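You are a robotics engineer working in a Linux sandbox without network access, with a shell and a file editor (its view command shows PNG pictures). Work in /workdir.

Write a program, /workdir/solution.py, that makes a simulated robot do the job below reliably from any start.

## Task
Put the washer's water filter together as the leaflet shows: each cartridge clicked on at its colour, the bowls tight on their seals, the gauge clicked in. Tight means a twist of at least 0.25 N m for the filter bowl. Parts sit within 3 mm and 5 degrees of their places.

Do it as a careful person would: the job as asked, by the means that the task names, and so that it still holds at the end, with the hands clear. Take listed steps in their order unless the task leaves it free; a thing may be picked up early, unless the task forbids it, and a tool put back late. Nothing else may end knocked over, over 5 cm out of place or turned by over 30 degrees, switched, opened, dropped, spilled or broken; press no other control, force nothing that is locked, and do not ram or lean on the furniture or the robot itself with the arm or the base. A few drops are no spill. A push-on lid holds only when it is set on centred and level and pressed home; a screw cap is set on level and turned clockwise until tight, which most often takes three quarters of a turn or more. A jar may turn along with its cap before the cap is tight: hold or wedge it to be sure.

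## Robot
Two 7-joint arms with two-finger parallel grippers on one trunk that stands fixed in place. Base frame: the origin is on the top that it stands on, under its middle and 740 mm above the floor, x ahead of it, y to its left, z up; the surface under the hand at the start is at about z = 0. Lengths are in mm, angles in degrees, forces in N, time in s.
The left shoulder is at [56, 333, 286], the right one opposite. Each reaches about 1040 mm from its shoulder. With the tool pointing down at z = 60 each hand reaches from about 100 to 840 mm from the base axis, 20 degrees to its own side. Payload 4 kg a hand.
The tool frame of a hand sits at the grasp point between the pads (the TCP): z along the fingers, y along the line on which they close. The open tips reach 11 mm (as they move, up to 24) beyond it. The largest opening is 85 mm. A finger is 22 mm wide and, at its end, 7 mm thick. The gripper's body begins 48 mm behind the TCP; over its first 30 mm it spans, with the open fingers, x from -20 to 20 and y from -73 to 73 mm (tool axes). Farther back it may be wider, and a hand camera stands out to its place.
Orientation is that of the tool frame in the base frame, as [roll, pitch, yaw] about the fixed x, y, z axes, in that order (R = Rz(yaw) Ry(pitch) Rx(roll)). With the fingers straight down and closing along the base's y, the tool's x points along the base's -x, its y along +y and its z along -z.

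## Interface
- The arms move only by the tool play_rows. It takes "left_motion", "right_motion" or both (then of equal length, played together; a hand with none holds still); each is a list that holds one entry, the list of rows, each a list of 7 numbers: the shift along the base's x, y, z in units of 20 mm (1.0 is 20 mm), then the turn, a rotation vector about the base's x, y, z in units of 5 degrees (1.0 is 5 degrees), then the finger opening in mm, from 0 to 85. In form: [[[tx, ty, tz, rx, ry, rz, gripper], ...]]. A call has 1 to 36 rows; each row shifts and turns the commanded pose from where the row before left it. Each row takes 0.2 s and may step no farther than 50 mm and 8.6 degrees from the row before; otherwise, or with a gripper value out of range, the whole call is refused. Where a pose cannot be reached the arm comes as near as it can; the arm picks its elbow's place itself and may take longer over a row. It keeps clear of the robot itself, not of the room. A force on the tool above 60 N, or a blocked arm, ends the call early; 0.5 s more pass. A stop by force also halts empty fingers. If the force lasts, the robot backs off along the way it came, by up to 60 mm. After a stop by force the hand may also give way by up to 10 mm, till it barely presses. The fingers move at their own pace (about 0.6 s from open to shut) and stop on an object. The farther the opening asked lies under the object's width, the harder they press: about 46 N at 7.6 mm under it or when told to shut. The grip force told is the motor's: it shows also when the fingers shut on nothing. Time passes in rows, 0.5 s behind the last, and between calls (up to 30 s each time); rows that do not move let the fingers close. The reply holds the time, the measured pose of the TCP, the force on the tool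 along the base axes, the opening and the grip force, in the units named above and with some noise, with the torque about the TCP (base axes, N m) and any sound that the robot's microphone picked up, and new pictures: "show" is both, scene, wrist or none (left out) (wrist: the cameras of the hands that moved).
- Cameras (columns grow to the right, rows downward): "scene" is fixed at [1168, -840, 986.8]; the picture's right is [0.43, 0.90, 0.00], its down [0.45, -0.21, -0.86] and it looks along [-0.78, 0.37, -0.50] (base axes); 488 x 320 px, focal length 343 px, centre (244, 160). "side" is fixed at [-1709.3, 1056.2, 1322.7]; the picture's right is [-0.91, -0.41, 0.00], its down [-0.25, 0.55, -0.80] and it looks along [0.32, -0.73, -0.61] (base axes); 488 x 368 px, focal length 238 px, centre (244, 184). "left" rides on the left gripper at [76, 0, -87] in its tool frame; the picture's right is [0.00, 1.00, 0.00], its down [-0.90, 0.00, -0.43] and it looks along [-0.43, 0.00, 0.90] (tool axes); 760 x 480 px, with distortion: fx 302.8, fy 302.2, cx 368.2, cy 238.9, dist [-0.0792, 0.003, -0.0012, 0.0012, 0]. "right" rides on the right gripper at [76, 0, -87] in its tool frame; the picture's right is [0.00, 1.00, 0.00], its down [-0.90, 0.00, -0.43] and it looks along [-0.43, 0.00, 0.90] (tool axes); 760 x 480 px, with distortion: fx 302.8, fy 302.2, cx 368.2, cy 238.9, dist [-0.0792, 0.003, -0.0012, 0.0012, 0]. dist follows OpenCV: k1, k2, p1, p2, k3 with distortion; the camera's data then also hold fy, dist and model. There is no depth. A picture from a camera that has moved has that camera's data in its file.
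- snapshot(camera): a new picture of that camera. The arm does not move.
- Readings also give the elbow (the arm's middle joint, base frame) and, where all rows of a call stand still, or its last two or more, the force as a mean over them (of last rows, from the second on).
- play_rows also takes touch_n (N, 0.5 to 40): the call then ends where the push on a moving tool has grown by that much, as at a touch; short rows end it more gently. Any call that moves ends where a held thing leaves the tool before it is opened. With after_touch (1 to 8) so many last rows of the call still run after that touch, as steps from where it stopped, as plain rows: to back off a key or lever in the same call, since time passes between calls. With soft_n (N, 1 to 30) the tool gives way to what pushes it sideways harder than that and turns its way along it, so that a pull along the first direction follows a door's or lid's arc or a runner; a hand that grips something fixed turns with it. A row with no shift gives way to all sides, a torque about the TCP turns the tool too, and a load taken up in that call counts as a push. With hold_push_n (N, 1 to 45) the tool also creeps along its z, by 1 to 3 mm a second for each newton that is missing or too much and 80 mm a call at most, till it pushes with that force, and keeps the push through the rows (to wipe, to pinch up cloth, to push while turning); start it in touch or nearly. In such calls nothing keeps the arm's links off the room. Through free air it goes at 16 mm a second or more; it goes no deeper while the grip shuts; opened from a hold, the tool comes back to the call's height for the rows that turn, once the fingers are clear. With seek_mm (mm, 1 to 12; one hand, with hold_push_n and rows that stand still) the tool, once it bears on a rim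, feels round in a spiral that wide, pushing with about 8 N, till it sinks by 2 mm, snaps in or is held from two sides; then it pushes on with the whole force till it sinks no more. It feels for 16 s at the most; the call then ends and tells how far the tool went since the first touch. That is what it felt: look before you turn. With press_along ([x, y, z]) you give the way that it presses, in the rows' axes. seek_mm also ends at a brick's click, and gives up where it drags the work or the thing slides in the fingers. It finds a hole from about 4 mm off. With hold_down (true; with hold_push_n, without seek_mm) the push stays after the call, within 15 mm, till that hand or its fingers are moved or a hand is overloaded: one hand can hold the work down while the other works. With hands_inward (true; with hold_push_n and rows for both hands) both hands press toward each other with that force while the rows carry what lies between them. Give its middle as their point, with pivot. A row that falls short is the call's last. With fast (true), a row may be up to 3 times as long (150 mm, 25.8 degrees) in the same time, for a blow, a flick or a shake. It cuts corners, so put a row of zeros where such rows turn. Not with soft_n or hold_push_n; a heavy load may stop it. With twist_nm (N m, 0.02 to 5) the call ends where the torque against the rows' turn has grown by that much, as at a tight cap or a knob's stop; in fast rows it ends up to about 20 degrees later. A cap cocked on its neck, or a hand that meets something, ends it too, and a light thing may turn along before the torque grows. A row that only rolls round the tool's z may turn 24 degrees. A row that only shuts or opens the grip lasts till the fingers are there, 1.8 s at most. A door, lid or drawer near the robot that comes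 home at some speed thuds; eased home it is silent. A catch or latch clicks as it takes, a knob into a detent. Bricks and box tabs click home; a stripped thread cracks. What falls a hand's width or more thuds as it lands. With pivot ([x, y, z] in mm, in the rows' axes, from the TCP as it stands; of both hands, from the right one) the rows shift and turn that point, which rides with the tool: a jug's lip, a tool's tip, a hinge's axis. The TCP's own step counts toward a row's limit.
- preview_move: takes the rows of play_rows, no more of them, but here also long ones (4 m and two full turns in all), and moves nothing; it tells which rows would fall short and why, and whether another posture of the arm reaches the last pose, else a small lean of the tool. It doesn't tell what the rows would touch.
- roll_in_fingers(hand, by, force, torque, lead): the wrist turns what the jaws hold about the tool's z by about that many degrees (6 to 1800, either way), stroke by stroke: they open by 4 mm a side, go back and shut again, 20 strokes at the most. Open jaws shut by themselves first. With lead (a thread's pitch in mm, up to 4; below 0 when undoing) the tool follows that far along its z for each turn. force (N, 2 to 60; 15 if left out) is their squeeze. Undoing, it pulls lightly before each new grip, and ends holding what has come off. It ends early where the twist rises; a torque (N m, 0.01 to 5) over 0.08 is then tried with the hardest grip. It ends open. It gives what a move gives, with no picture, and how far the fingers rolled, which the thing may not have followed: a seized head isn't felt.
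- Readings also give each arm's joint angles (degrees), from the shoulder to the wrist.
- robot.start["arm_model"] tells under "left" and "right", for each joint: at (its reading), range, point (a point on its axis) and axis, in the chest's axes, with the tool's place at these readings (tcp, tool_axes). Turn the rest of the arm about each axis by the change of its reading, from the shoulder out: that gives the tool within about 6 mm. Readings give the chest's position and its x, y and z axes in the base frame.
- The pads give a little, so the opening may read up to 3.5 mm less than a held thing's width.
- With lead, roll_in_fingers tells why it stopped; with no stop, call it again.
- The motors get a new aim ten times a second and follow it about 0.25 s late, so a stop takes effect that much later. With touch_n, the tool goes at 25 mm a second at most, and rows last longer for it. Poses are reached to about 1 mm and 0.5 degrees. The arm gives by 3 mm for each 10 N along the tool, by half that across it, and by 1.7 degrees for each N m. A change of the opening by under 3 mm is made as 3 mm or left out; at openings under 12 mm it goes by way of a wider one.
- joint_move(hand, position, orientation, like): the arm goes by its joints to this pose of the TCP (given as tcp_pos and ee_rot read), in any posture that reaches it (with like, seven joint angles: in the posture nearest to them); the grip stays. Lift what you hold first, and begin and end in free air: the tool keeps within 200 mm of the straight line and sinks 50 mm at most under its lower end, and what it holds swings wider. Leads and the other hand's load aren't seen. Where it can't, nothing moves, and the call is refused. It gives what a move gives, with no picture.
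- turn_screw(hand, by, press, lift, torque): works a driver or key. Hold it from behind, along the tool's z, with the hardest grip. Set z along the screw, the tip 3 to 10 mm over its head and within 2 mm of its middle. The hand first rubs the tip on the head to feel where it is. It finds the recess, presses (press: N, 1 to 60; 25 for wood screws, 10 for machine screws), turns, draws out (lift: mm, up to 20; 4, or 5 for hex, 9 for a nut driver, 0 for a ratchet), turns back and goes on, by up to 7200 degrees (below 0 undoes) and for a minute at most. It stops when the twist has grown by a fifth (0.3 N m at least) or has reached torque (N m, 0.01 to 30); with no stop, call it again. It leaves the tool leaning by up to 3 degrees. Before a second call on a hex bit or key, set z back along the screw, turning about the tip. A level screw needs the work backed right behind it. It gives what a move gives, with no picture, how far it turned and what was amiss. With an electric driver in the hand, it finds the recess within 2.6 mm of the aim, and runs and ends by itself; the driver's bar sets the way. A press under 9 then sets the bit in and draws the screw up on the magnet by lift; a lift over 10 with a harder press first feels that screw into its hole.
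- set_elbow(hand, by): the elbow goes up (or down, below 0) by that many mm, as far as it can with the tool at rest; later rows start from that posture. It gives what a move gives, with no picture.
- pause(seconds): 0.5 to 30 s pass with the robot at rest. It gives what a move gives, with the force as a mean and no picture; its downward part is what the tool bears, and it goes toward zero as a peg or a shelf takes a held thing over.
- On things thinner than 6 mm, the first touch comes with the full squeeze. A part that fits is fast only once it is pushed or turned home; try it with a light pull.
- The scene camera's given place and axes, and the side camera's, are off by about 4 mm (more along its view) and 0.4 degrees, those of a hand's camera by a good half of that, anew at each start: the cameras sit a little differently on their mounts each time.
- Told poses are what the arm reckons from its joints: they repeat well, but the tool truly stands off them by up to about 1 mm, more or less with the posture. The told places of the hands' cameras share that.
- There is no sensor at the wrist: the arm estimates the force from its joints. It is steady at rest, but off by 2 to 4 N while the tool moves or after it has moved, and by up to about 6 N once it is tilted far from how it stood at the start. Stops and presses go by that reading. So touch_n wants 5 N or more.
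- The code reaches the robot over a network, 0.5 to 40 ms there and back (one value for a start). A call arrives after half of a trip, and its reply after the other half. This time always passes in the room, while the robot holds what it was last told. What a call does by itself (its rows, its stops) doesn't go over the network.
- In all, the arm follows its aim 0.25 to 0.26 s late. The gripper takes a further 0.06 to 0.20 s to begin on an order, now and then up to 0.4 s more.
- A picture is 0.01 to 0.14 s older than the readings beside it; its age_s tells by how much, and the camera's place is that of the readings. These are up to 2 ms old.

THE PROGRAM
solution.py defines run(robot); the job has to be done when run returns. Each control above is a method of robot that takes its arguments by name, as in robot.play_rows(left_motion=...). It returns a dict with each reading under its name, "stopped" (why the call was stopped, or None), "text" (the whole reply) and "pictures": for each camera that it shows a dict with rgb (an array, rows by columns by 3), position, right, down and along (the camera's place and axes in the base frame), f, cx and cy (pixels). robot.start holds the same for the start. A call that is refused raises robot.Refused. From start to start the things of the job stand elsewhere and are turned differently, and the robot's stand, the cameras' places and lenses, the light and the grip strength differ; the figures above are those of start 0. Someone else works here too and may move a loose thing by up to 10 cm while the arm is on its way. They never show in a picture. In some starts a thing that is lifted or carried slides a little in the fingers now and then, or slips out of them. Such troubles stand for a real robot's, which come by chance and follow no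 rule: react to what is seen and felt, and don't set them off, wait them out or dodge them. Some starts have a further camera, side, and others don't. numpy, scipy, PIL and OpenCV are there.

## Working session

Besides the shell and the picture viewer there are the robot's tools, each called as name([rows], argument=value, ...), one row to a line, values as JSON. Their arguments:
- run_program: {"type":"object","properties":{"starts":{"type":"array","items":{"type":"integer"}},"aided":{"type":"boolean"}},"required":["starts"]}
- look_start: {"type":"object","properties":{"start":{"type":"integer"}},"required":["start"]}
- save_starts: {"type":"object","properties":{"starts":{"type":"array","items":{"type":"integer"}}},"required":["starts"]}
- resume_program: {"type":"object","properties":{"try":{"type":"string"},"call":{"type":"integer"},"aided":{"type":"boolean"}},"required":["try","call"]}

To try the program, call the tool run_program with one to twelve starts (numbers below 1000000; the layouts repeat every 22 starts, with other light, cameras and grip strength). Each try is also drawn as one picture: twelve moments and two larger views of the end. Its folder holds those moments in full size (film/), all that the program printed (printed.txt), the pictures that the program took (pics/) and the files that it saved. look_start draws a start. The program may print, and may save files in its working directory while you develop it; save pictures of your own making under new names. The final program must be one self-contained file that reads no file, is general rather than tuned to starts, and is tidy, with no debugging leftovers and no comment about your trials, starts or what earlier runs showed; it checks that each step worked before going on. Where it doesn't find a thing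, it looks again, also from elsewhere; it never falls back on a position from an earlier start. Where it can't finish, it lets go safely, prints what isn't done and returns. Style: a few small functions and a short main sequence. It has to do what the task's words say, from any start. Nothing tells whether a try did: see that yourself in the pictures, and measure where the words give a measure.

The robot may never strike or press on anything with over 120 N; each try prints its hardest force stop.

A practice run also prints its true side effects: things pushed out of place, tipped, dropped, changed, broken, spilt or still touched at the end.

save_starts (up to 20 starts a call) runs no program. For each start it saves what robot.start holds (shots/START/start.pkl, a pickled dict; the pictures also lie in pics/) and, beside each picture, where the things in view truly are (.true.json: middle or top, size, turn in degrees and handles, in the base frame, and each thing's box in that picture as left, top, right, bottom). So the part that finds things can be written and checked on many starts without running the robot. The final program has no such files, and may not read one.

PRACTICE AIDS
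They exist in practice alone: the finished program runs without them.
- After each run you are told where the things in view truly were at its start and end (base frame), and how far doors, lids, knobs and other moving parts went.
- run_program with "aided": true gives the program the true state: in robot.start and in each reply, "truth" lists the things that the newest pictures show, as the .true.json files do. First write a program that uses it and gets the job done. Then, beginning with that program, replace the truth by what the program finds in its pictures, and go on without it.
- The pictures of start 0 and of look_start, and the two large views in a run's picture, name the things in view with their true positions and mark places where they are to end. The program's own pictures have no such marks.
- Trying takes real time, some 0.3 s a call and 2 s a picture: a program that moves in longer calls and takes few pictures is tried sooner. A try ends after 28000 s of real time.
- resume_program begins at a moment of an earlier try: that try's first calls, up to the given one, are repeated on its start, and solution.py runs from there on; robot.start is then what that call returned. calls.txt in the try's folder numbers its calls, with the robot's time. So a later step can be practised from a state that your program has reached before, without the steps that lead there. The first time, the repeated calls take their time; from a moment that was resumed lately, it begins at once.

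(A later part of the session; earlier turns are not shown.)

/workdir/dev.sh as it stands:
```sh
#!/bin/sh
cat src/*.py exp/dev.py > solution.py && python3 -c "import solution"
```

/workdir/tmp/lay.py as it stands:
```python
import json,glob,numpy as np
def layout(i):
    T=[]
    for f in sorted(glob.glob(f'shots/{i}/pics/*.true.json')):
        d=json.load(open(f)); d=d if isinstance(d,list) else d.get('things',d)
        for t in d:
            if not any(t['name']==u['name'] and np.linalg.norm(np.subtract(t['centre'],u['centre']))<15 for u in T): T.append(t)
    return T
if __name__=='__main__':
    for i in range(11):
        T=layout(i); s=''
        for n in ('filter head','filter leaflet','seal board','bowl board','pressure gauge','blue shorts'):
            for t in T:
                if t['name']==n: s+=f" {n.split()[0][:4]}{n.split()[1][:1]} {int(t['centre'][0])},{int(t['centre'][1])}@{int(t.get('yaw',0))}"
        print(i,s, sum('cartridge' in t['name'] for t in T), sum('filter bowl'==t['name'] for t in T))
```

```bash
cd /workdir && cat src/g_plan.py src/h_scene.py
```

```text
# ---------------------------------------------------------------- choosing grasps and postures

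DOWN = np.diag([-1.0, 1.0, -1.0])
SPINS = turn(UP, np.arange(0, 360, 15))
RISE = 110
WRIST_BALLS = body_balls(85)[12:]


@dataclass
class Grasps:
    """Poses of the tool in a part's frame, how undesirable each is, and the opening with which it comes."""
    places: np.ndarray
    tools: np.ndarray
    costs: np.ndarray
    openings: np.ndarray

    def around(self, thing):
        """Every grasp at every spin about the thing's axis, in the base frame."""
        axes = frame(thing.axis, UP if abs(thing.axis[2]) < 0.9 else Y) @ SPINS
        return thing.centre + apply(axes, self.places[:, None]), axes @ self.tools[:, None]


@dataclass(eq=False)
class Way:
    """A pose of an arm's tool, and the posture from which the tool comes straight down to it."""
    cost: float
    arm: Arm
    place: np.ndarray
    tool: np.ndarray
    opening: float
    hover: np.ndarray


def grasps_of(kind):
    """Rings are taken by their wall and the other parts across their axis, leaning by some angle from it."""
    radius, half = SIZES[kind]
    if kind == "ring":
        rows = [(25.5 * X, tip_reach(6) - 2.3, frame(turn(Y, lean) @ -UP, side * X), lean, 16)
                for lean, side in product((0, 8, 15, 22, 30), (1, -1))]
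    else:
        rows = []
        for lean, side, height, depth, spare in product((0, 15, 30, 45, 55, 65, 80, 130), (1, -1),
                                                        [8.5] if kind == "gauge" else (8, 22), (0, 7, 14, 19), (14, 7)):
            cost = lean / 10 + 8 * (side < 0 and lean > 20) + (14 - spare) + depth / 2 * (kind != "gauge" or lean > 20)
            behind = (half - height) * abs(np.cos(np.radians(lean))) - depth
            if (depth < 15 or lean < 20) and behind < min(26, 42 - radius * np.sin(np.radians(lean))):
                rows.append(((height if lean < 90 or kind == "gauge" else -height) * UP, depth,
                             frame(turn(Y, -lean) @ -UP, side * Y), cost, 2 * radius + spare))
        if kind in CARTRIDGES:
            rows += [(0 * UP, 3, frame(X, side * UP), 10, 85) for side in (1, -1)]
    points, depths, tools, costs, openings = map(np.array, zip(*rows))
    return Grasps(points - depths[:, None] * tools[:, :, 2], tools, costs, openings)


def held_grasp(arm, opening):
    tool = arm.held.axes.T
    return Grasps(-(tool @ arm.held.centre)[None], tool[None], np.zeros(1), np.array([opening]))


def lowest_point(places, tools, balls):
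    return places[..., 2] + (tools[..., 2, :] @ balls[:, :3].T - balls[:, 3]).min(-1)


def crowding(places, tools, balls, solids, floor, rise):
    """How near the hand comes to the solids on its way down to the poses; infinite where it would meet one."""
    costs = np.where(lowest_point(places, tools, balls) > floor, 0.0, np.inf)
    for lifts in ([0], [lift for lift in (0, 8, 17, 28, 42, 60, 85, 110) if lift <= rise]):
        free = np.isfinite(costs)
        centres = places[free][:, None] + balls[:, :3] @ flipped(tools[free])
        centres, costs[free] = np.float32(centres[:, None] + np.multiply.outer(lifts, UP)[:, None]), 0
        for solid in solids:
            near = solid.distance(centres[:, 0]).min(-1) < rise + 70 if len(lifts) > 1 else slice(None)
            gaps = np.full(len(centres), 99.0)
            gaps[near] = (solid.distance(centres[near]) - balls[:, 3]).min((1, 2))
            costs[free] += np.where(gaps > 0, 40 * np.exp(-np.abs(gaps) / 5), np.inf)
    return costs


def strain(arm, joints, solids):
    """How near a posture is to the joints' limits, and its links to the solids."""
    centres, radii = arm.chain.balls(joints, WRIST_BALLS)
    slack, gap = arm.chain.slack(joints), np.minimum(arm.chain.freedom(centres, radii),
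                                                     clearance(centres[..., :15, :], radii[:15], solids))
    return np.where((slack > 4) & (gap > 0), 25 * np.exp(-np.abs(slack) / 8) + 30 * np.exp(-np.abs(gap) / 15), np.inf)


def cheapest_of_each(groups, costs, count):
    order = np.lexsort((costs, groups))
    rank = np.arange(len(order)) - np.searchsorted(groups[order], groups[order])
    return order[(rank < count) & np.isfinite(costs[order])]


def find_ways(arms, places, tools, openings, solids, floor=2, rise=RISE):
    """For each arm and each row of poses, the cheapest way to one pose of that row."""
    costs = np.zeros(places.shape[:2])
    for opening in set(openings):
        rows = np.equal(openings, opening)
        costs[rows] = crowding(places[rows], tools[rows], hand_balls(opening), solids, floor, rise)
    rows = np.nonzero(np.isfinite(costs))[0]
    places, tools, costs, ways = *(values[np.isfinite(costs)] for values in (places, tools, costs)), {}
    for arm in arms:
        others = [solid for solid in solids if solid is not arm.chain.column]
        index, joints = arm.chain.postures(places, tools)
        total = costs[index] + angle_between(tools[index, :, 2], -UP) / 12 + norm((joints - arm.joints) * JOINT_WEIGHTS) / 25
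        keep = cheapest_of_each(rows[index], total + 25 * np.exp(-arm.chain.slack(joints) / 8), 60)
        index, total, joints = index[keep], total[keep] + strain(arm, joints[keep], others), joints[keep]
        keep = cheapest_of_each(rows[index], total, 8)
        index, (hover, miss) = index[keep], arm.chain.follow(joints[keep], places[index[keep]] + rise * UP, tools[index[keep]])
        total = np.where(miss < 1, total[keep] + strain(arm, hover, others) / 2, np.inf)
        for i in cheapest_of_each(rows[index], total, 1):
            row = rows[index[i]]
            ways[arm.side, row] = Way(total[i], arm, places[index[i]], tools[index[i]], openings[row], hover[i])
    return ways


def cheapest(ways, purpose):
    ways = list(ways)
    if not ways:
        raise Setback(f"no arm can {purpose}")
    return min(ways, key=lambda way: way.cost)


# ---------------------------------------------------------------- the scene

UNSURVEYED = [span((0, -700, -30), (600, 700, 130)), span((530, -700, 0), (730, 700, 270))]
LOW_THINGS = span((60, -700, -30), (700, 700, 85))
OUTLOOKS = {"left": [(300, 400, 0), (290, 230, 0), (250, 50, 0), (330, 50, 180), (350, 230, 180), (350, 400, 180)],
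            "right": [(290, -480, 0), (280, -300, 0), (250, -110, 0), (330, -110, 180), (350, -300, 180), (350, -480, 180)]}
LEAST_MATCH = {"head": 0.5, "leaflet": 0.4, "ring": 0.5, "bowl": 0.5, "gauge": 0.62, **dict.fromkeys(CARTRIDGES, 0.6)}
SEAT_HEIGHT = {"ring": 38, "bowl": 85, "gauge": 26.5, **dict.fromkeys(CARTRIDGES, 75)}


@dataclass(eq=False)
class Step:
    kind: str
    spot: np.ndarray
    placed: bool = False
    done: bool = False

    def seat(self, head, above=0):
        return Thing(self.kind, head.at(self.spot) + (SEAT_HEIGHT[self.kind] + above) * UP, head.axes)


class Scene:
    """What is known of the table, and the two arms that move about over it."""

    def __init__(self, robot):
        self.arms = [Arm(robot, side) for side in OUTLOOKS]
        self.rng, self.surveys = np.random.default_rng(0), 0
        self.head, self.views, self.loose, self.phases = None, [], [], []
        self.table_sides, self.standing, self.cloth = (-800, 460), UNSURVEYED, []

    def room(self):
        return MAST + [DRYING_RACK] + ironing_solids(self.table_sides[1]) + [arm.chain.column for arm in self.arms]

    def solids(self, without=None, give=0):
        """Everything that is in the way. Loose parts and cloth may be brushed by so many mm."""
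        fitted = [step.seat(self.head, 0 if step.done else 4).solid() for phase in self.phases for step in phase
                  if step.placed and step is not without]
        loose = [part.solid(give) for part in self.loose if part is not without]
        cloth = [replace(heap, radius=heap.radius - 4 * give) for heap in self.cloth]
        return self.room() + self.standing + (head_solids(self.head) if self.head else []) + fitted + loose + cloth

    def open_steps(self):
        return next(filter(None, ([step for step in phase if not step.done] for phase in self.phases)), [])

    def other(self, arm):
        return self.arms[arm is self.arms[0]]

    def travel(self, arm, goal):
        other = self.other(arm)
        solids = [solid for solid in self.solids() if solid is not arm.chain.column]
        arm.parked = False
        arm.travel(goal, solids + [LOW_THINGS] + other.chain.rods(other.joints), self.rng)

    def park(self, arm, rods=()):
        """Take an arm to its own side, as far as can be from the rods and from the other arm."""
        other, outward = self.other(arm), np.sign(arm.chain.shoulder[1])
        spots = lattice((-40, 120, 280, 400), outward * np.array([470, 560, 640]), (270, 380))
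        places, tools = np.repeat(spots, 4, 0)[:, None], np.tile(SPINS[::6] @ DOWN, (len(spots), 1, 1))[:, None]
        ways = find_ways([arm], places, tools, [85] * len(places), self.solids(), rise=0).values()
        for way in ways:
            gap = clearance(*arm.chain.balls(way.hover, WRIST_BALLS), [*rods, *other.chain.rods(other.joints)])
            way.cost += 100 * np.exp(-gap / 40) + 10 * (arm.chain.clearance(way.hover, self.room()[:-2], WRIST_BALLS) < 40)
        self.travel(arm, cheapest(ways, "get out of the way").hover)
        arm.parked = True

    def go(self, way):
        """Bring the way's arm to where it hovers, with the other arm out of its way."""
        other, rods = self.other(way.arm), way.arm.chain.rods(way.hover)
        if not other.parked or clearance(*other.chain.balls(other.joints, WRIST_BALLS), rods) < 60:
            self.park(other, rods)
        if way.opening != way.arm.opening and not way.arm.held:
            way.arm.grip(way.opening)
        self.travel(way.arm, way.hover)
        return way.arm

    def measure_head(self, views, held=None):
        """Follow the head, which is loose and may have shifted, in the parts of the pictures that show it."""
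        covers = [step.seat(self.head, 4) for phase in self.phases[1:] for step in phase if step.placed]
        balls = [ball for thing in covers + ([held] if held and held.kind != "ring" else []) for ball in thing.balls()]
        views = [view.without(balls) for view in views]
        head = fit(self.head, views, (3, 3, 1e-3, 1e-3, 1e-3, 1), reaches=(4, 3, 2, 2, 1.5))
        if head.match > 0.55:
            self.head = head
        elif head.match < 0.3 and sum(len(trace(head, view, 2)[0]) for view in views) > 70:
            raise Setback("the head is not where it was")

    def look_round(self):
        """Pictures of the whole table; every further round takes them from other places."""
        self.standing, self.loose, self.views = UNSURVEYED, [], []
        for arm in self.arms:
            for x, y, yaw in OUTLOOKS[arm.side] + self.rng.uniform(-1, 1, (6, 3)) * [45, 60, 30] * (self.surveys > 0):
                places, tools = np.array([[[x, y, 250], [x + 40, y, 280]]]), np.array([[turn(UP, yaw) @ DOWN] * 2])
                for way in find_ways([arm], places, tools, [85], self.solids(), rise=0).values():
                    self.views.append(self.go(way).view())
        self.surveys += 1

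    def survey(self):
        self.look_round()
        self.read_table(self.views)

    def read_table(self, views):
        volumes = cue_volumes(views)
        heads = search("head", views, volumes, spread=FLAT)
        if not self.phases:
            heads = [calibrate(head, views, [arm.mount for arm in self.arms]) for head in heads]
        head = found(heads, "head")[0]
        if not self.phases:
            volumes = cue_volumes(views)
            self.phases = [[Step(kind, neck) for kind, neck in zip(kinds, NECKS)]
                           for kinds in (["ring"] * 3, label_order(head, views), ["bowl"] * 3)] + [[Step("gauge", PORT)]]
        leaflets = search("leaflet", views, volumes, spread=(8, 40, 1e-3, 1e-3, 1e-3, 3))
        self.head, self.table_sides = head, table_sides(volumes)
        self.standing = leaflet_solids(found(leaflets, "leaflet")[0])
        beyond = [span((-900, self.table_sides[1], -99), (900, 2000, 900)), span((-900, -2000, -99), (900, self.table_sides[0], 900))]
        self.cloth = laundry(volumes, self.standing + [head.box((0, 0, 0), (150, 70, 99))])
        self.clearings = clearings(volumes, beyond)
        for step in self.open_steps():
            step.placed = step.placed and rests_on_seat(step, head, views)
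        wanted = [step.kind for phase in self.phases for step in phase if not step.placed]
        for kind in dict.fromkeys(wanted):
            finds = search(kind, views, volumes, wanted.count(kind), self.solids() + beyond)
            self.loose += [part.reversed() if kind == "ring" and part.axis[2] < 0 else part
                           for part in finds if part.match > LEAST_MATCH[kind]]


def found(things, name):
    things = [thing for thing in things if thing.match > LEAST_MATCH[thing.kind]]
    if not things:
        raise Setback(f"the {name} was not found")
    return things


def rests_on_seat(step, head, views):
    seat = step.seat(head, 0 if step.kind == "ring" else 5)
    part = fit(seat, views, (2, 2, 5, 3, 3, 1))
    return part.match > 0.4 and norm((part.centre - seat.centre)[:2]) < 3 and angle_between(part.axis, UP) < 7
```

```bash
cd /workdir && cat src/i_steps.py src/j_main.py exp/dev.py
```

```text
# ---------------------------------------------------------------- what to take next, and how

ENTRY = {"ring": NECK_TOP + 1.5, "bowl": NECK_TOP + 4, "gauge": PORT_TOP + 4, **dict.fromkeys(CARTRIDGES, SPIGOT_TOP + 4)}
SINK = {"ring": -12, "bowl": 8, "gauge": 14, **dict.fromkeys(CARTRIDGES, 24)}
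PUSH = {"bowl": 10, "gauge": 20, **dict.fromkeys(CARTRIDGES, 25)}


def in_sight(point, eyes, solids):
    rays = point + np.linspace(15, 150, 10)[:, None] * unit(eyes - point)[..., None, :]
    return clearance(rays, 0, solids) > 12


def hole_vote(scene, cartridge, views):
    """Above zero where the pictures show that the cartridge's foot is its open end, below where its top is."""
    vote = 0
    for sign, way in ((1, cartridge), (-1, cartridge.reversed())):
        shade = hole_shade(way, [view for view in views if in_sight(way.foot, view.eye, scene.solids(cartridge))])
        vote += 0 if shade is None else sign * (shade - 0.15)
    return vote


def look_at_ends(scene, cartridge):
    ways, sight = [], frame(np.array([-0.15, 0, 1]), Y)
    for end in (cartridge, cartridge.reversed()):
        sides = unit(np.vstack([UP + slant * spokes(24) for slant in (0.5, 0.9, 1.3)]))
        sides = sides[(angle_between(sides, -end.axis) < 58) & in_sight(end.foot, end.foot + sides, scene.solids(cartridge))]
        if len(sides):
            tools = frame(-sides, Y)[:, None] @ SPINS[::2] @ sight.T
            places = end.foot + 190 * sides[:, None] - tools @ CAMERA_AT
            ways += find_ways(scene.arms, places, tools, [85] * len(sides), scene.solids(), floor=105, rise=0).values()
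    return scene.go(cheapest(ways, "look at the cartridge's ends")).view() if ways else None


def find_holes(scene):
    """Turn each loose cartridge's frame so that its open end is its foot."""
    for part in scene.loose:
        if part.kind in CARTRIDGES and not part.directed:
            vote = hole_vote(scene, part, scene.views)
            if abs(vote) < 0.09 and (view := look_at_ends(scene, part)):
                vote += 2 * hole_vote(scene, part, [view])
            part.axes, part.directed = (part if vote > 0 else part.reversed()).axes, vote != 0


def picks(scene, part, pose, grasps):
    """Ways to take a part that lies in the given pose."""
    floor = pose.lowest - 5 if part.kind == "ring" else np.clip(pose.lowest, 0, 9) + 2.5
    return find_ways(scene.arms, *grasps.around(pose), grasps.openings, scene.solids(part, give=4), floor)


def entry_pose(scene, step):
    return step.seat(scene.head, ENTRY[step.kind] + SIZES[step.kind][1] - SEAT_HEIGHT[step.kind])


def mounts(scene, arms, step, grasps):
    """Ways to set a part on its seat."""
    places, tools = grasps.around(entry_pose(scene, step))
    return find_ways(arms, places - SINK[step.kind] * UP, tools, grasps.openings, scene.solids(give=4))


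def put_downs(scene, arms, part, pose, grasps):
    return find_ways(arms, *grasps.around(pose), grasps.openings, scene.solids(part), -5 if part.kind == "ring" else 0)


def resting_poses(scene, part):
    """Poses in which a part could be put down on bare table, the roomiest first."""
    radius, half = SIZES[part.kind]
    spots = scene.clearings
    room = np.min([solid.distance(spots + 20 * UP) for solid in scene.solids(part)], 0)
    merit = np.minimum(room, 110) - np.abs(spots[:, 0] - 350) / 5 - np.abs(spots[:, 1]) / 15 + scene.rng.normal(size=len(spots)) * 8
    for spot in spots[[i for i in np.argsort(-merit) if room[i] > 55][:8]]:
        yield Thing(part.kind, spot + half * UP, np.eye(3))
        if part.kind != "ring":
            yield from (Thing(part.kind, spot + radius * UP, axes) for axes in lying(90))


def cheapest_pair(scene, first, second, grasps):
    """The cost of the best grasp that serves at both places, and its way at the first; setbacks vary the choice."""
    doubt = 4 * (scene.surveys - 1)
    pairs = [(way.cost + second[key].cost + grasps.costs[key[1]] + doubt * scene.rng.random(), way)
             for key, way in first.items() if key in second]
    return min(pairs, key=lambda pair: pair[0], default=(np.inf, None))


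def choose(scene):
    """The part to take next, the way to it, and its step, or else a pose from which it can be taken for that."""
    choices = []
    for step in {step.kind: step for step in reversed(scene.open_steps())}.values():
        grasps = grasps_of(step.kind)
        onto = mounts(scene, scene.arms, step, grasps)
        for part in (part for part in scene.loose if part.kind == step.kind):
            ways = picks(scene, part, part, grasps)
            known = part.directed or part.kind not in CARTRIDGES
            choices.append((*cheapest_pair(scene, ways, onto if known else {}, grasps), part, step, ways, onto, grasps))
    if not choices:
        raise Setback(f"the {scene.open_steps()[0].kind} was not found")
    _, way, part, step, *_ = min(choices, key=lambda choice: choice[0])
    if way:
        return part, way, step
    for _, _, part, _, ways, onto, grasps in choices:
        for pose in resting_poses(scene, part) if ways else ():
            _, way = cheapest_pair(scene, ways, put_downs(scene, scene.arms, part, pose, grasps), grasps)
            if way and cheapest_pair(scene, picks(scene, part, pose, grasps), onto, grasps)[0] < 60:
                return part, way, pose
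    raise Setback(f"no arm can take the {part.kind}")


# ---------------------------------------------------------------- handling the parts

def pick_up(scene, part, way):
    arm, seen, views = scene.go(way), part, []
    place, tool = (way.place - part.centre) @ part.axes, part.axes.T @ way.tool
    for height in (60, 50):
        views.append(arm.view())
        seen = fit(seen, views[-1:], (5, 5, 0.3, 0.5, 0.5, 6 * (abs(part.axis[2]) < 0.9) + 0.1))
        if seen.match < 0.35 or norm(seen.centre - part.centre) > 12:
            raise Setback(f"the {part.kind} is not where it was")
        arm.settle(seen.at(place) + height * UP, seen.axes @ tool, within=1)
    short = arm.lower(seen.at(place), touch=5 if part.kind == "ring" else 7)
    if short > (3.5 if part.kind == "ring" else 10):
        raise Setback(f"something is in the way to the {part.kind}")
    if arm.stopped:
        arm.move(arm.place + 0.8 * UP)
    arm.grip(0)
    width = 6 if part.kind == "ring" else 2 * SIZES[part.kind][way.opening == 85]
    if abs(arm.width - width) > 3.8:
        raise Setback(f"the fingers missed the {part.kind}")
    arm.hold(seen)
    scene.loose.remove(part)
    arm.rise()
    measure_held(arm, arm.view())


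def measure_held(arm, view):
    """The part may have slid in the fingers, though hardly along the line on which they close."""
    spread = (3, 2, 3, 6, 6, 6) if arm.held.kind == "ring" else (4, 0.6, 4, 0.5, 6, 0.5)
    part = fit(arm.part, [view], spread, arm.tool)
    if part.match < 0.6:
        part = refine(part, [view], 2 * np.array(spread), 12, arm.tool)
    if part.match > 0.4:
        arm.hold(part)


def lined_up(scene, arm, step):
    """The tool's pose that holds the part upright just above its seat."""
    axis = arm.part.axis
    tool = from_rotvec(unit(np.cross(axis, UP)) * angle_between(axis, UP)) @ arm.tool
    place = entry_pose(scene, step).centre - tool @ arm.held.centre
    if step.kind == "ring":
        place[2] += max(ENTRY["ring"] - lowest_point(place, tool, finger_balls(14)), 0)
    return place, tool


def set_on(scene, arm, step):
    opening = 14 if step.kind == "ring" else arm.width + 10
    scene.go(cheapest(mounts(scene, [arm], step, held_grasp(arm, opening)).values(), f"bring the {step.kind} to the head"))
    for height in (15, 0):
        view = arm.view()
        measure_held(arm, view)
        scene.measure_head([view], arm.part)
        place, tool = lined_up(scene, arm, step)
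        arm.settle(np.r_[place[:2], max(arm.place[2], place[2] + height)], tool)
        if arm.lower(place + height * UP) > 6:
            raise Setback(f"something is in the way of the {step.kind}")
    if step.kind != "ring":
        arm.stay(3, hold_push_n=PUSH[step.kind], seek_mm=5, press_along=[0, 0, -1])
        if arm.part.foot[2] > ENTRY[step.kind] - SINK[step.kind] / 2 + 1:
            raise Setback(f"the {step.kind} did not go on")
    arm.let_go(opening)
    step.placed = True
    arm.rise()


def put_down(scene, arm, poses):
    """Put the held part down in the first of the poses that the arm can reach."""
    opening = min(arm.width + 10, 85)
    for pose in poses:
        for way in put_downs(scene, [arm], arm.held, pose, held_grasp(arm, opening)).values():
            scene.go(way)
            arm.settle(way.place + 40 * UP, way.tool, within=3)
            set_down(scene, arm, way.place - 4 * UP)
            return
    raise Setback(f"there is no room to put the {arm.held.kind} down")


def set_down(scene, arm, place):
    arm.lower(place)
    scene.loose.append(arm.part)
    arm.let_go(arm.width + 10)
    arm.rise()


def ways_onto(scene, step, height, opening):
    """Ways to bring a hand straight down over a seat, one for each turn of the wrist."""
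    places = np.tile(scene.head.at(step.spot) + height * UP, (len(SPINS), 1, 1))
    return find_ways(scene.arms, places, (SPINS @ DOWN)[:, None], [opening] * len(SPINS), scene.solids(step, give=4))


def centre_over(scene, arm, step, height):
    view = arm.view()
    scene.measure_head([view])
    if not rests_on_seat(step, scene.head, [view]):
        raise Setback(f"the {step.kind} is not on its seat")
    return scene.head.at(step.spot) + height * UP


def press_home(scene, step):
    """Push a cartridge or the gauge down with the shut fingertips till it clicks."""
    height = SEAT_HEIGHT[step.kind] + SIZES[step.kind][1] + tip_reach(0)
    way = cheapest(ways_onto(scene, step, height, 0).values(), f"press the {step.kind}")
    arm = scene.go(way)
    place = centre_over(scene, arm, step, height)
    arm.settle(place + 30 * UP, way.tool, within=1)
    arm.lower(place)
    arm.stay(8, hold_push_n=45)
    if arm.place[2] > height + 2.5:
        arm.move(arm.place - 4 * UP, step=0.5)
    home = abs(arm.place[2] - height) < 2.5
    arm.rise()
    if not home:
        raise Setback(f"the {step.kind} did not click home")


def free_roll(scene, step, way, sign):
    """How far the tool can roll from a way's pose, anticlockwise (1) or clockwise (-1) as seen from above."""
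    arm, solids = way.arm, [solid for solid in scene.solids(step, give=4) if solid is not way.arm.chain.column]
    joints = arm.chain.follow(way.hover, way.place, way.tool)[0]
    for angle in range(0, 135, 15):
        joints, miss = arm.chain.follow(joints, way.place, turn(UP, sign * (angle + 15)) @ way.tool)
        if miss > 1 or arm.chain.slack(joints) < 12 or arm.chain.clearance(joints, solids, hand_balls(way.opening)) < 4:
            return angle
    return 135


def screw_tight(scene, step):
    """Turn a bowl clockwise, stroke by stroke, with a grip that slips before the thread comes to harm."""
    height = SEAT_HEIGHT["bowl"] + SIZES["bowl"][1] + 5
    ways = sorted(ways_onto(scene, step, height, 66).values(), key=lambda way: way.cost + abs(way.hover[6]) / 8)[:8]
    rolls = {way: (free_roll(scene, step, way, 1), free_roll(scene, step, way, -1)) for way in ways}
    for way in ways:
        way.cost -= sum(rolls[way]) / 4
    way = cheapest(ways, "turn the bowl")
    arm, back, stroke = scene.go(way), rolls[way][0], sum(rolls[way])
    place, squeeze = centre_over(scene, arm, step, height), 3.5
    arm.settle(place + 40 * UP, way.tool, within=1)
    if arm.lower(place) > 5:
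        raise Setback("something is in the way to the bowl")
    start = turn(UP, back) @ way.tool
    for _ in range(1700 // max(stroke, 60) + 3):
        arm.roll(back, 22)
        arm.settle(place, start)
        arm.grip(2 * SIZES["bowl"][0] - squeeze)
        arm.roll(-stroke, 12, hold_push_n=8, twist_nm=0.35)
        held_up, twist = arm.stopped or arm.place[2] > place[2] - stroke / 360, twist_at_rest(arm)
        if twist > 0.38:
            break
        squeeze += 1.5 * bool(held_up)
        place[2] = max(min(arm.place[2], place[2]), height - 9)
        back = (rotvec(start @ arm.tool.T)[2] + 20) % 360 - 20
    arm.rise()
    bowl = fit(step.seat(scene.head, 2), [arm.view()], (2, 2, 5, 3, 3, 1))
    if twist <= 0.38 or bowl.centre[2] > SEAT_HEIGHT["bowl"] + 4:
        raise Setback("the bowl did not come tight")


def twist_at_rest(arm):
    """Turn on by a little, let go, and give the twist that the bowl stood."""
    arm.roll(-5, 1.7)
    arm.stay()
    loaded = arm.torque[2]
    arm.grip(66)
    arm.stay()
    return loaded - arm.torque[2]


def check_ring(scene, arm, step):
    view = arm.view()
    scene.measure_head([view])
    if not rests_on_seat(step, scene.head, [view]):
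        raise Setback("the ring did not drop onto its seat")


# ---------------------------------------------------------------- the job

def fit_next_part(scene):
    step = next((step for step in scene.open_steps() if step.placed), None)
    if step is None:
        if scene.open_steps()[0].kind in CARTRIDGES:
            find_holes(scene)
        part, way, step = choose(scene)
        pick_up(scene, part, way)
        if isinstance(step, Thing):
            return put_down(scene, way.arm, chain([step], resting_poses(scene, part)))
        set_on(scene, way.arm, step)
        if step.kind == "ring":
            check_ring(scene, way.arm, step)
    if step.kind != "ring":
        (screw_tight if step.kind == "bowl" else press_home)(scene, step)
    step.done = True


def clear_hands(scene):
    """After a setback: let go of what is fixed, go up, and put down what is still held."""
    for arm in scene.arms:
        if not arm.held and arm.opening < arm.width + 1 < 80:
            arm.let_go(arm.width + 10)
        arm.rise()
        if arm.held:
            put_down(scene, arm, resting_poses(scene, arm.held))


def withdraw(scene):
    for arm in scene.arms:
        with suppress(Setback):
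            clear_hands(scene)
        with suppress(Setback):
            if arm.held:
                set_down(scene, arm, arm.place - arm.part.lowest * UP)
            if not arm.parked:
                scene.park(arm)


def run(robot):
    scene = Scene(robot)
    for _ in range(12):
        try:
            clear_hands(scene)
            scene.survey()
            while scene.open_steps():
                fit_next_part(scene)
            break
        except Setback as setback:
            print("Setback:", setback)
    withdraw(scene)
    missing = [step.kind for phase in scene.phases for step in phase if not step.done] if scene.phases else ["everything"]
    print("Not done: " + ", ".join(missing) if missing else "The filter is assembled.")


import sys as _sys, time as _time
np.set_printoptions(precision=1, suppress=True, linewidth=220)
_NAME = {'ring': 'seal ring', 'bowl': 'filter bowl', 'gauge': 'pressure gauge', 'head': 'filter head', 'leaflet': 'filter leaflet'}
_S = {'t': 0, 'truth': [], 'n': 0}
class _Spy:
    def __init__(s, r): s.r, s.start, s.Refused = r, r.start, r.Refused
    def _log(s, tag, side, f, k):
        _S['n'] += 1
        try: r = f(**k)
        except s.r.Refused as e:
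            print(f"  #{_S['n']} {tag} {side} REFUSED {e}"); raise
        if r.get('truth'): _S['truth'] = r['truth']
        if tag == 'snap': print(f"  #{_S['n']} snap {side}"); return r
        _S['t'] = r['time_s']
        extra = [l[:150] for l in r['text'].split('\n') if not l.startswith(('left_', 'right_', 'chest', 'time_s', 'truth', 'stopped')) and 'joints allow' not in l and l.strip()]
        g = lambda n: r[side + '_' + n]
        print(f"  #{_S['n']} {tag} {side[0]} t{r['time_s']:.0f} p{g('tcp_pos')} F{g('contact_force')} Tz{g('ft_torque')[2]} w{g('width')}/{g('gripper_force')}",
              ('q%s dq%d' % (np.round(g('joint angles')).astype(int).tolist(), np.abs(np.subtract(g('joint angles'), k['like'])).max())) if 'like' in k else '',
              (r['stopped'] or '').split('hand):')[-1][:60], *extra)
        return r
    def play_rows(s, **k):
        side = 'left' if 'left_motion' in k else 'right'; rows = k[side + '_motion'][0]; d = np.sum(rows, 0)
        return s._log(f"rows{np.round(d[:3] * 20, 1).tolist()}r{norm(d[3:6] * 5):.0f}o{rows[0][6]:.0f}" + ''.join(f" {a[:4]}{b}" for a, b in k.items() if 'motion' not in a and a != 'press_along'), side, s.r.play_rows, k)
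    def joint_move(s, **k): return s._log('jm', k['hand'], s.r.joint_move, k)
    def snapshot(s, **k): return s._log('snap', k['camera'], s.r.snapshot, k)
def _err(t):
    c = t.at(np.array({'leaflet': [99.5, 0, 133], 'head': [0, -29.5, 30]}.get(t.kind, [0, 0, 0.])))
    ts = [u for u in _S['truth'] if u['name'] == _NAME.get(t.kind, t.kind + ' cartridge')]
    s = f"{t.kind} m{t.match:.2f} at{c} tilt{angle_between(t.axis, UP):.1f}"
    if ts:
        u = min(ts, key=lambda u: norm(c - u['centre'])); s += f" err{c - u['centre']} truetilt{u.get('tilt')}"
    return s
def _wrap(name, after=None):
    f = globals()[name]
    def g(*a, **k):
        if after is None: print(f"== {name} t{_S['t']:.0f}", *[x.kind for x in a if isinstance(x, (Thing, Step))], *[f"{x.arm.side} cost{x.cost:.0f} open{x.opening} tilt{angle_between(x.tool[:, 2], -UP):.0f} place{x.place}" for x in a if isinstance(x, Way)])
        r = f(*a, **k)
        if after: after(r, *a)
        return r
    globals()[name] = g
for _n in ('pick_up', 'set_on', 'put_down', 'press_home', 'screw_tight', 'look_at_ends', 'clear_hands', 'withdraw'): _wrap(_n)
def _fit(r, *a):
    who = _sys._getframe(2).f_code.co_name
    if who in ('pick_up', 'measure_head', 'rests_on_seat', 'screw_tight'): print('   >', who, _err(r), 'moved', r.centre - a[0].centre)
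_wrap('fit', _fit)
_wrap('measure_held', lambda r, arm, v: print('   > held', _err(arm.part), 'in tool', arm.held.centre, np.round(arm.held.axis, 2).tolist()))
_wrap('twist_at_rest', lambda r, *a: print('   > twist %.2f' % r, [(u['centre'], u['yaw']) for u in _S['truth'] if u['name'] in ('filter bowl', 'filter head') and norm(np.subtract(u['centre'], a[0].place)) < 140]))
_wrap('hole_vote', lambda r, *a: print('   > vote', a[1].kind, '%.2f' % r))
_read = Scene.read_table
def _read_table(self, views):
    t0 = _time.time()
    try: _read(self, views)
    finally: print('== survey %.0fs' % (_time.time() - t0), self.table_sides, *['\n   > ' + _err(t) for t in [self.head] * bool(self.head) + self.loose])
Scene.read_table = _read_table
_run = run
def run(robot):
    try: _run(_Spy(robot))
    finally: print('END t', _S['t'])
```

```bash
cd /workdir && ./dev.sh && echo ok && python3 tmp/lay.py 2>/dev/null | head -5; ls runs | tail -5
```

```text
ok
0  filth 197,-90@-55 filtl 562,5@-92 sealb 298,191@-91 presg 210,-285@88 3 3
1  filth 205,-132@12 filtl 559,-134@-92 sealb 280,130@-88 presg 196,-355@-173 3 3
2  filth 230,-39@-52 filtl 573,-9@-86 sealb 284,246@-87 presg 223,-287@21 3 3
3  filth 269,-25@-13 filtl 554,33@-93 sealb 307,264@-86 bowlb 311,-308@-105 presg 196,-313@78 3 3
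4  filth 260,-1@-27 filtl 576,-19@-91 sealb 301,261@-98 presg 235,-228@25 3 3
013_start29
013_start30
013_start6
014_start29
015_start29
```

run_program(starts=[0], aided=true)

```text
start 0: the program crashed; ended at 242 s after 112 calls; force stops 0; side effects: wf resin is still touched; picture: runs/016_start0/film.png
truly, at the start (base frame, mm): filter head middle [197.0, -90.0, 30.0], turned -55.0 degrees; seal ring middle [254.0, 263.0, 19.0], turned -91.0 degrees; seal ring middle [253.0, 191.0, 19.0], turned -91.0 degrees; seal ring middle [253.0, 119.0, 19.0], turned -91.0 degrees; sediment cartridge middle [377.0, 186.0, 24.0], turned 144.0 degrees; filter bowl middle [302.0, -308.0, 35.0], turned 163.0 degrees; carbon cartridge middle [395.0, 331.0, 16.0], turned 86.0 degrees; filter bowl middle [314.0, -429.0, 35.0], turned 26.0 degrees; resin cartridge middle [343.0, 122.0, 47.0], turned -91.0 degrees; filter bowl middle [228.0, -399.0, 35.0], turned -113.0 degrees; pressure gauge middle [210.0, -285.0, 25.0], turned 88.0 degrees; filter leaflet middle [562.0, 5.0, 133.0], turned -92.0 degrees; seal board middle [298.0, 191.0, 9.0], turned -91.0 degrees
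truly, at the end (base frame, mm): filter head middle [197.0, -90.0, 30.0], turned -55.0 degrees; seal ring middle [271.0, -143.0, 38.0], turned -1.0 degrees; seal ring middle [221.0, -73.0, 38.0], turned -13.0 degrees; seal ring middle [173.0, -3.0, 38.0], turned 16.0 degrees; sediment cartridge middle [377.0, 186.0, 24.0], turned 144.0 degrees; filter bowl middle [302.0, -308.0, 35.0], turned 163.0 degrees; carbon cartridge middle [395.0, 331.0, 16.0], turned 86.0 degrees; filter bowl middle [314.0, -429.0, 35.0], turned 26.0 degrees; resin cartridge middle [343.0, 123.0, 47.0], turned -91.0 degrees; filter bowl middle [228.0, -399.0, 35.0], turned -113.0 degrees; pressure gauge middle [210.0, -285.0, 25.0], turned 88.0 degrees; seal board middle [298.0, 191.0, 9.0], turned -91.0 degrees; iron heat dial middle [145.0, 734.0, 218.0], turned to 0.0 degrees (shut 0.0, open 270.0); iron middle [140.0, 720.0, 215.0], turned 70.0 degrees; filter leaflet middle [562.0, 5.0, 133.0], turned -92.0 degrees; handkerchief middle [-250.0, 720.0, 140.0], its own corners [[-113.0, 597.0, 140.0], [-127.0, 857.0, 140.0], [-387.0, 843.0, 140.0], [-373.0, 583.0, 140.0]], 100% lying open
truly, parts that move: iron heat dial turns from 0 (shut) to 270 (open) degrees: 0 at the start, 0 to 0 on the way, 0 at the end
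92.0] F[0.3, 1.6, 1.3] Tz0.13 w5.6/44.3  
  #101 rows[-0.5, -0.2, -13.7]r0o0 touc7 r t216 p[287.8, -126.7, 78.2] F[0.2, 1.9, 0.7] Tz0.18 w5.6/43.6  
  #102 rows[0.0, 0.0, 0.0]r0o14 r t217 p[287.7, -126.8, 78.3] F[0.3, 1.7, 0.6] Tz0.17 w14.0/0.1  
  #103 rows[0.0, 0.0, 121.7]r0o14 r t218 p[287.7, -126.7, 200.4] F[1.0, -0.2, 1.3] Tz0.14 w14.0/0.0  
  #104 snap right
   > measure_head head m0.97 at[196.7 -89.5  30. ] tilt0.0 err[-0.3  0.5  0. ] truetilt0 moved [-0.1 -0.6 -0. ]
   > rests_on_seat ring m0.93 at[ 269.4 -141.7   44.6] tilt3.0 err[-1.6  1.3  6.6] truetilt0 moved [-0.3  0.4  6.6]
   > vote sediment -1.16
   > vote carbon -0.30
   > vote resin 0.15
== pick_up t218 resin right cost4 open46 tilt16 place[342.5 122.7  67.6]
  #105 rows[0.0, 0.0, 0.0]r0o46 r t229 p[287.6, -126.6, 199.9] F[0.7, 0.1, 1.1] Tz0.14 w46.0/0.0  
  #106 jm r t235 p[342.4, 123.1, 177.6] F[0.3, 2.2, -0.6] Tz0.08 w46.0/0.0 q[19, 43, -62, 96, 46, 52, -19] dq2 
  #107 snap right
   > pick_up resin m1.00 at[342.5 122.6  45.6] tilt0.3 err[-0.5  0.6 -1.4] truetilt0 moved [-0.1 -0.4  0. ]
  #108 rows[0.2, -0.6, -50.0]r1o46 r t236 p[342.3, 122.3, 128.1] F[0.6, 1.9, 1.8] Tz-0.01 w46.0/0.0  
  #109 snap right
   > pick_up resin m1.00 at[342.7 122.5  45.6] tilt0.6 err[-0.3  0.5 -1.4] truetilt0 moved [ 0.2 -0.  -0. ]
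  #110 rows[0.5, 0.4, -10.5]r1o46 r t237 p[342.7, 122.5, 117.2] F[-0.3, 2.2, 1.4] Tz-0.01 w46.0/0.1  
  #111 rows[0.1, 0.2, -49.6]r0o46 touc7 r t240 p[344.1, 123.0, 67.3] F[-0.3, 2.4, 0.3] Tz-0.04 w46.0/0.0  
  #112 rows[0.0, 0.0, 0.0]r0o0 r t242 p[343.8, 122.7, 67.3] F[0.0, 1.9, 0.3] Tz-0.24 w32.0/45.5  
END t 241.7
Traceback (most recent call last):
  File "solution.py", line 1537, in run
    try: _run(_Spy(robot))
         ~~~~^^^^^^^^^^^^^
  File "solution.py", line 1472, in run
    fit_next_part(scene)
    ~~~~~~~~~~~~~^^^^^^^
  File "solution.py", line 1433, in fit_next_part
    pick_up(scene, part, way)
    ~~~~~~~^^^^^^^^^^^^^^^^^^
  File "solution.py", line 1517, in g
    r = f(*a, **k)
  File "solution.py", line 1267, in pick_up
    width = 6 if part.kind == "ring" else 2 * SIZES[part.kind][way.opening == 85]
                                              ~~~~~~~~~~~~~~~~^^^^^^^^^^^^^^^^^^^
TypeError: tuple indices must be integers or slices, not numpy.bool
```

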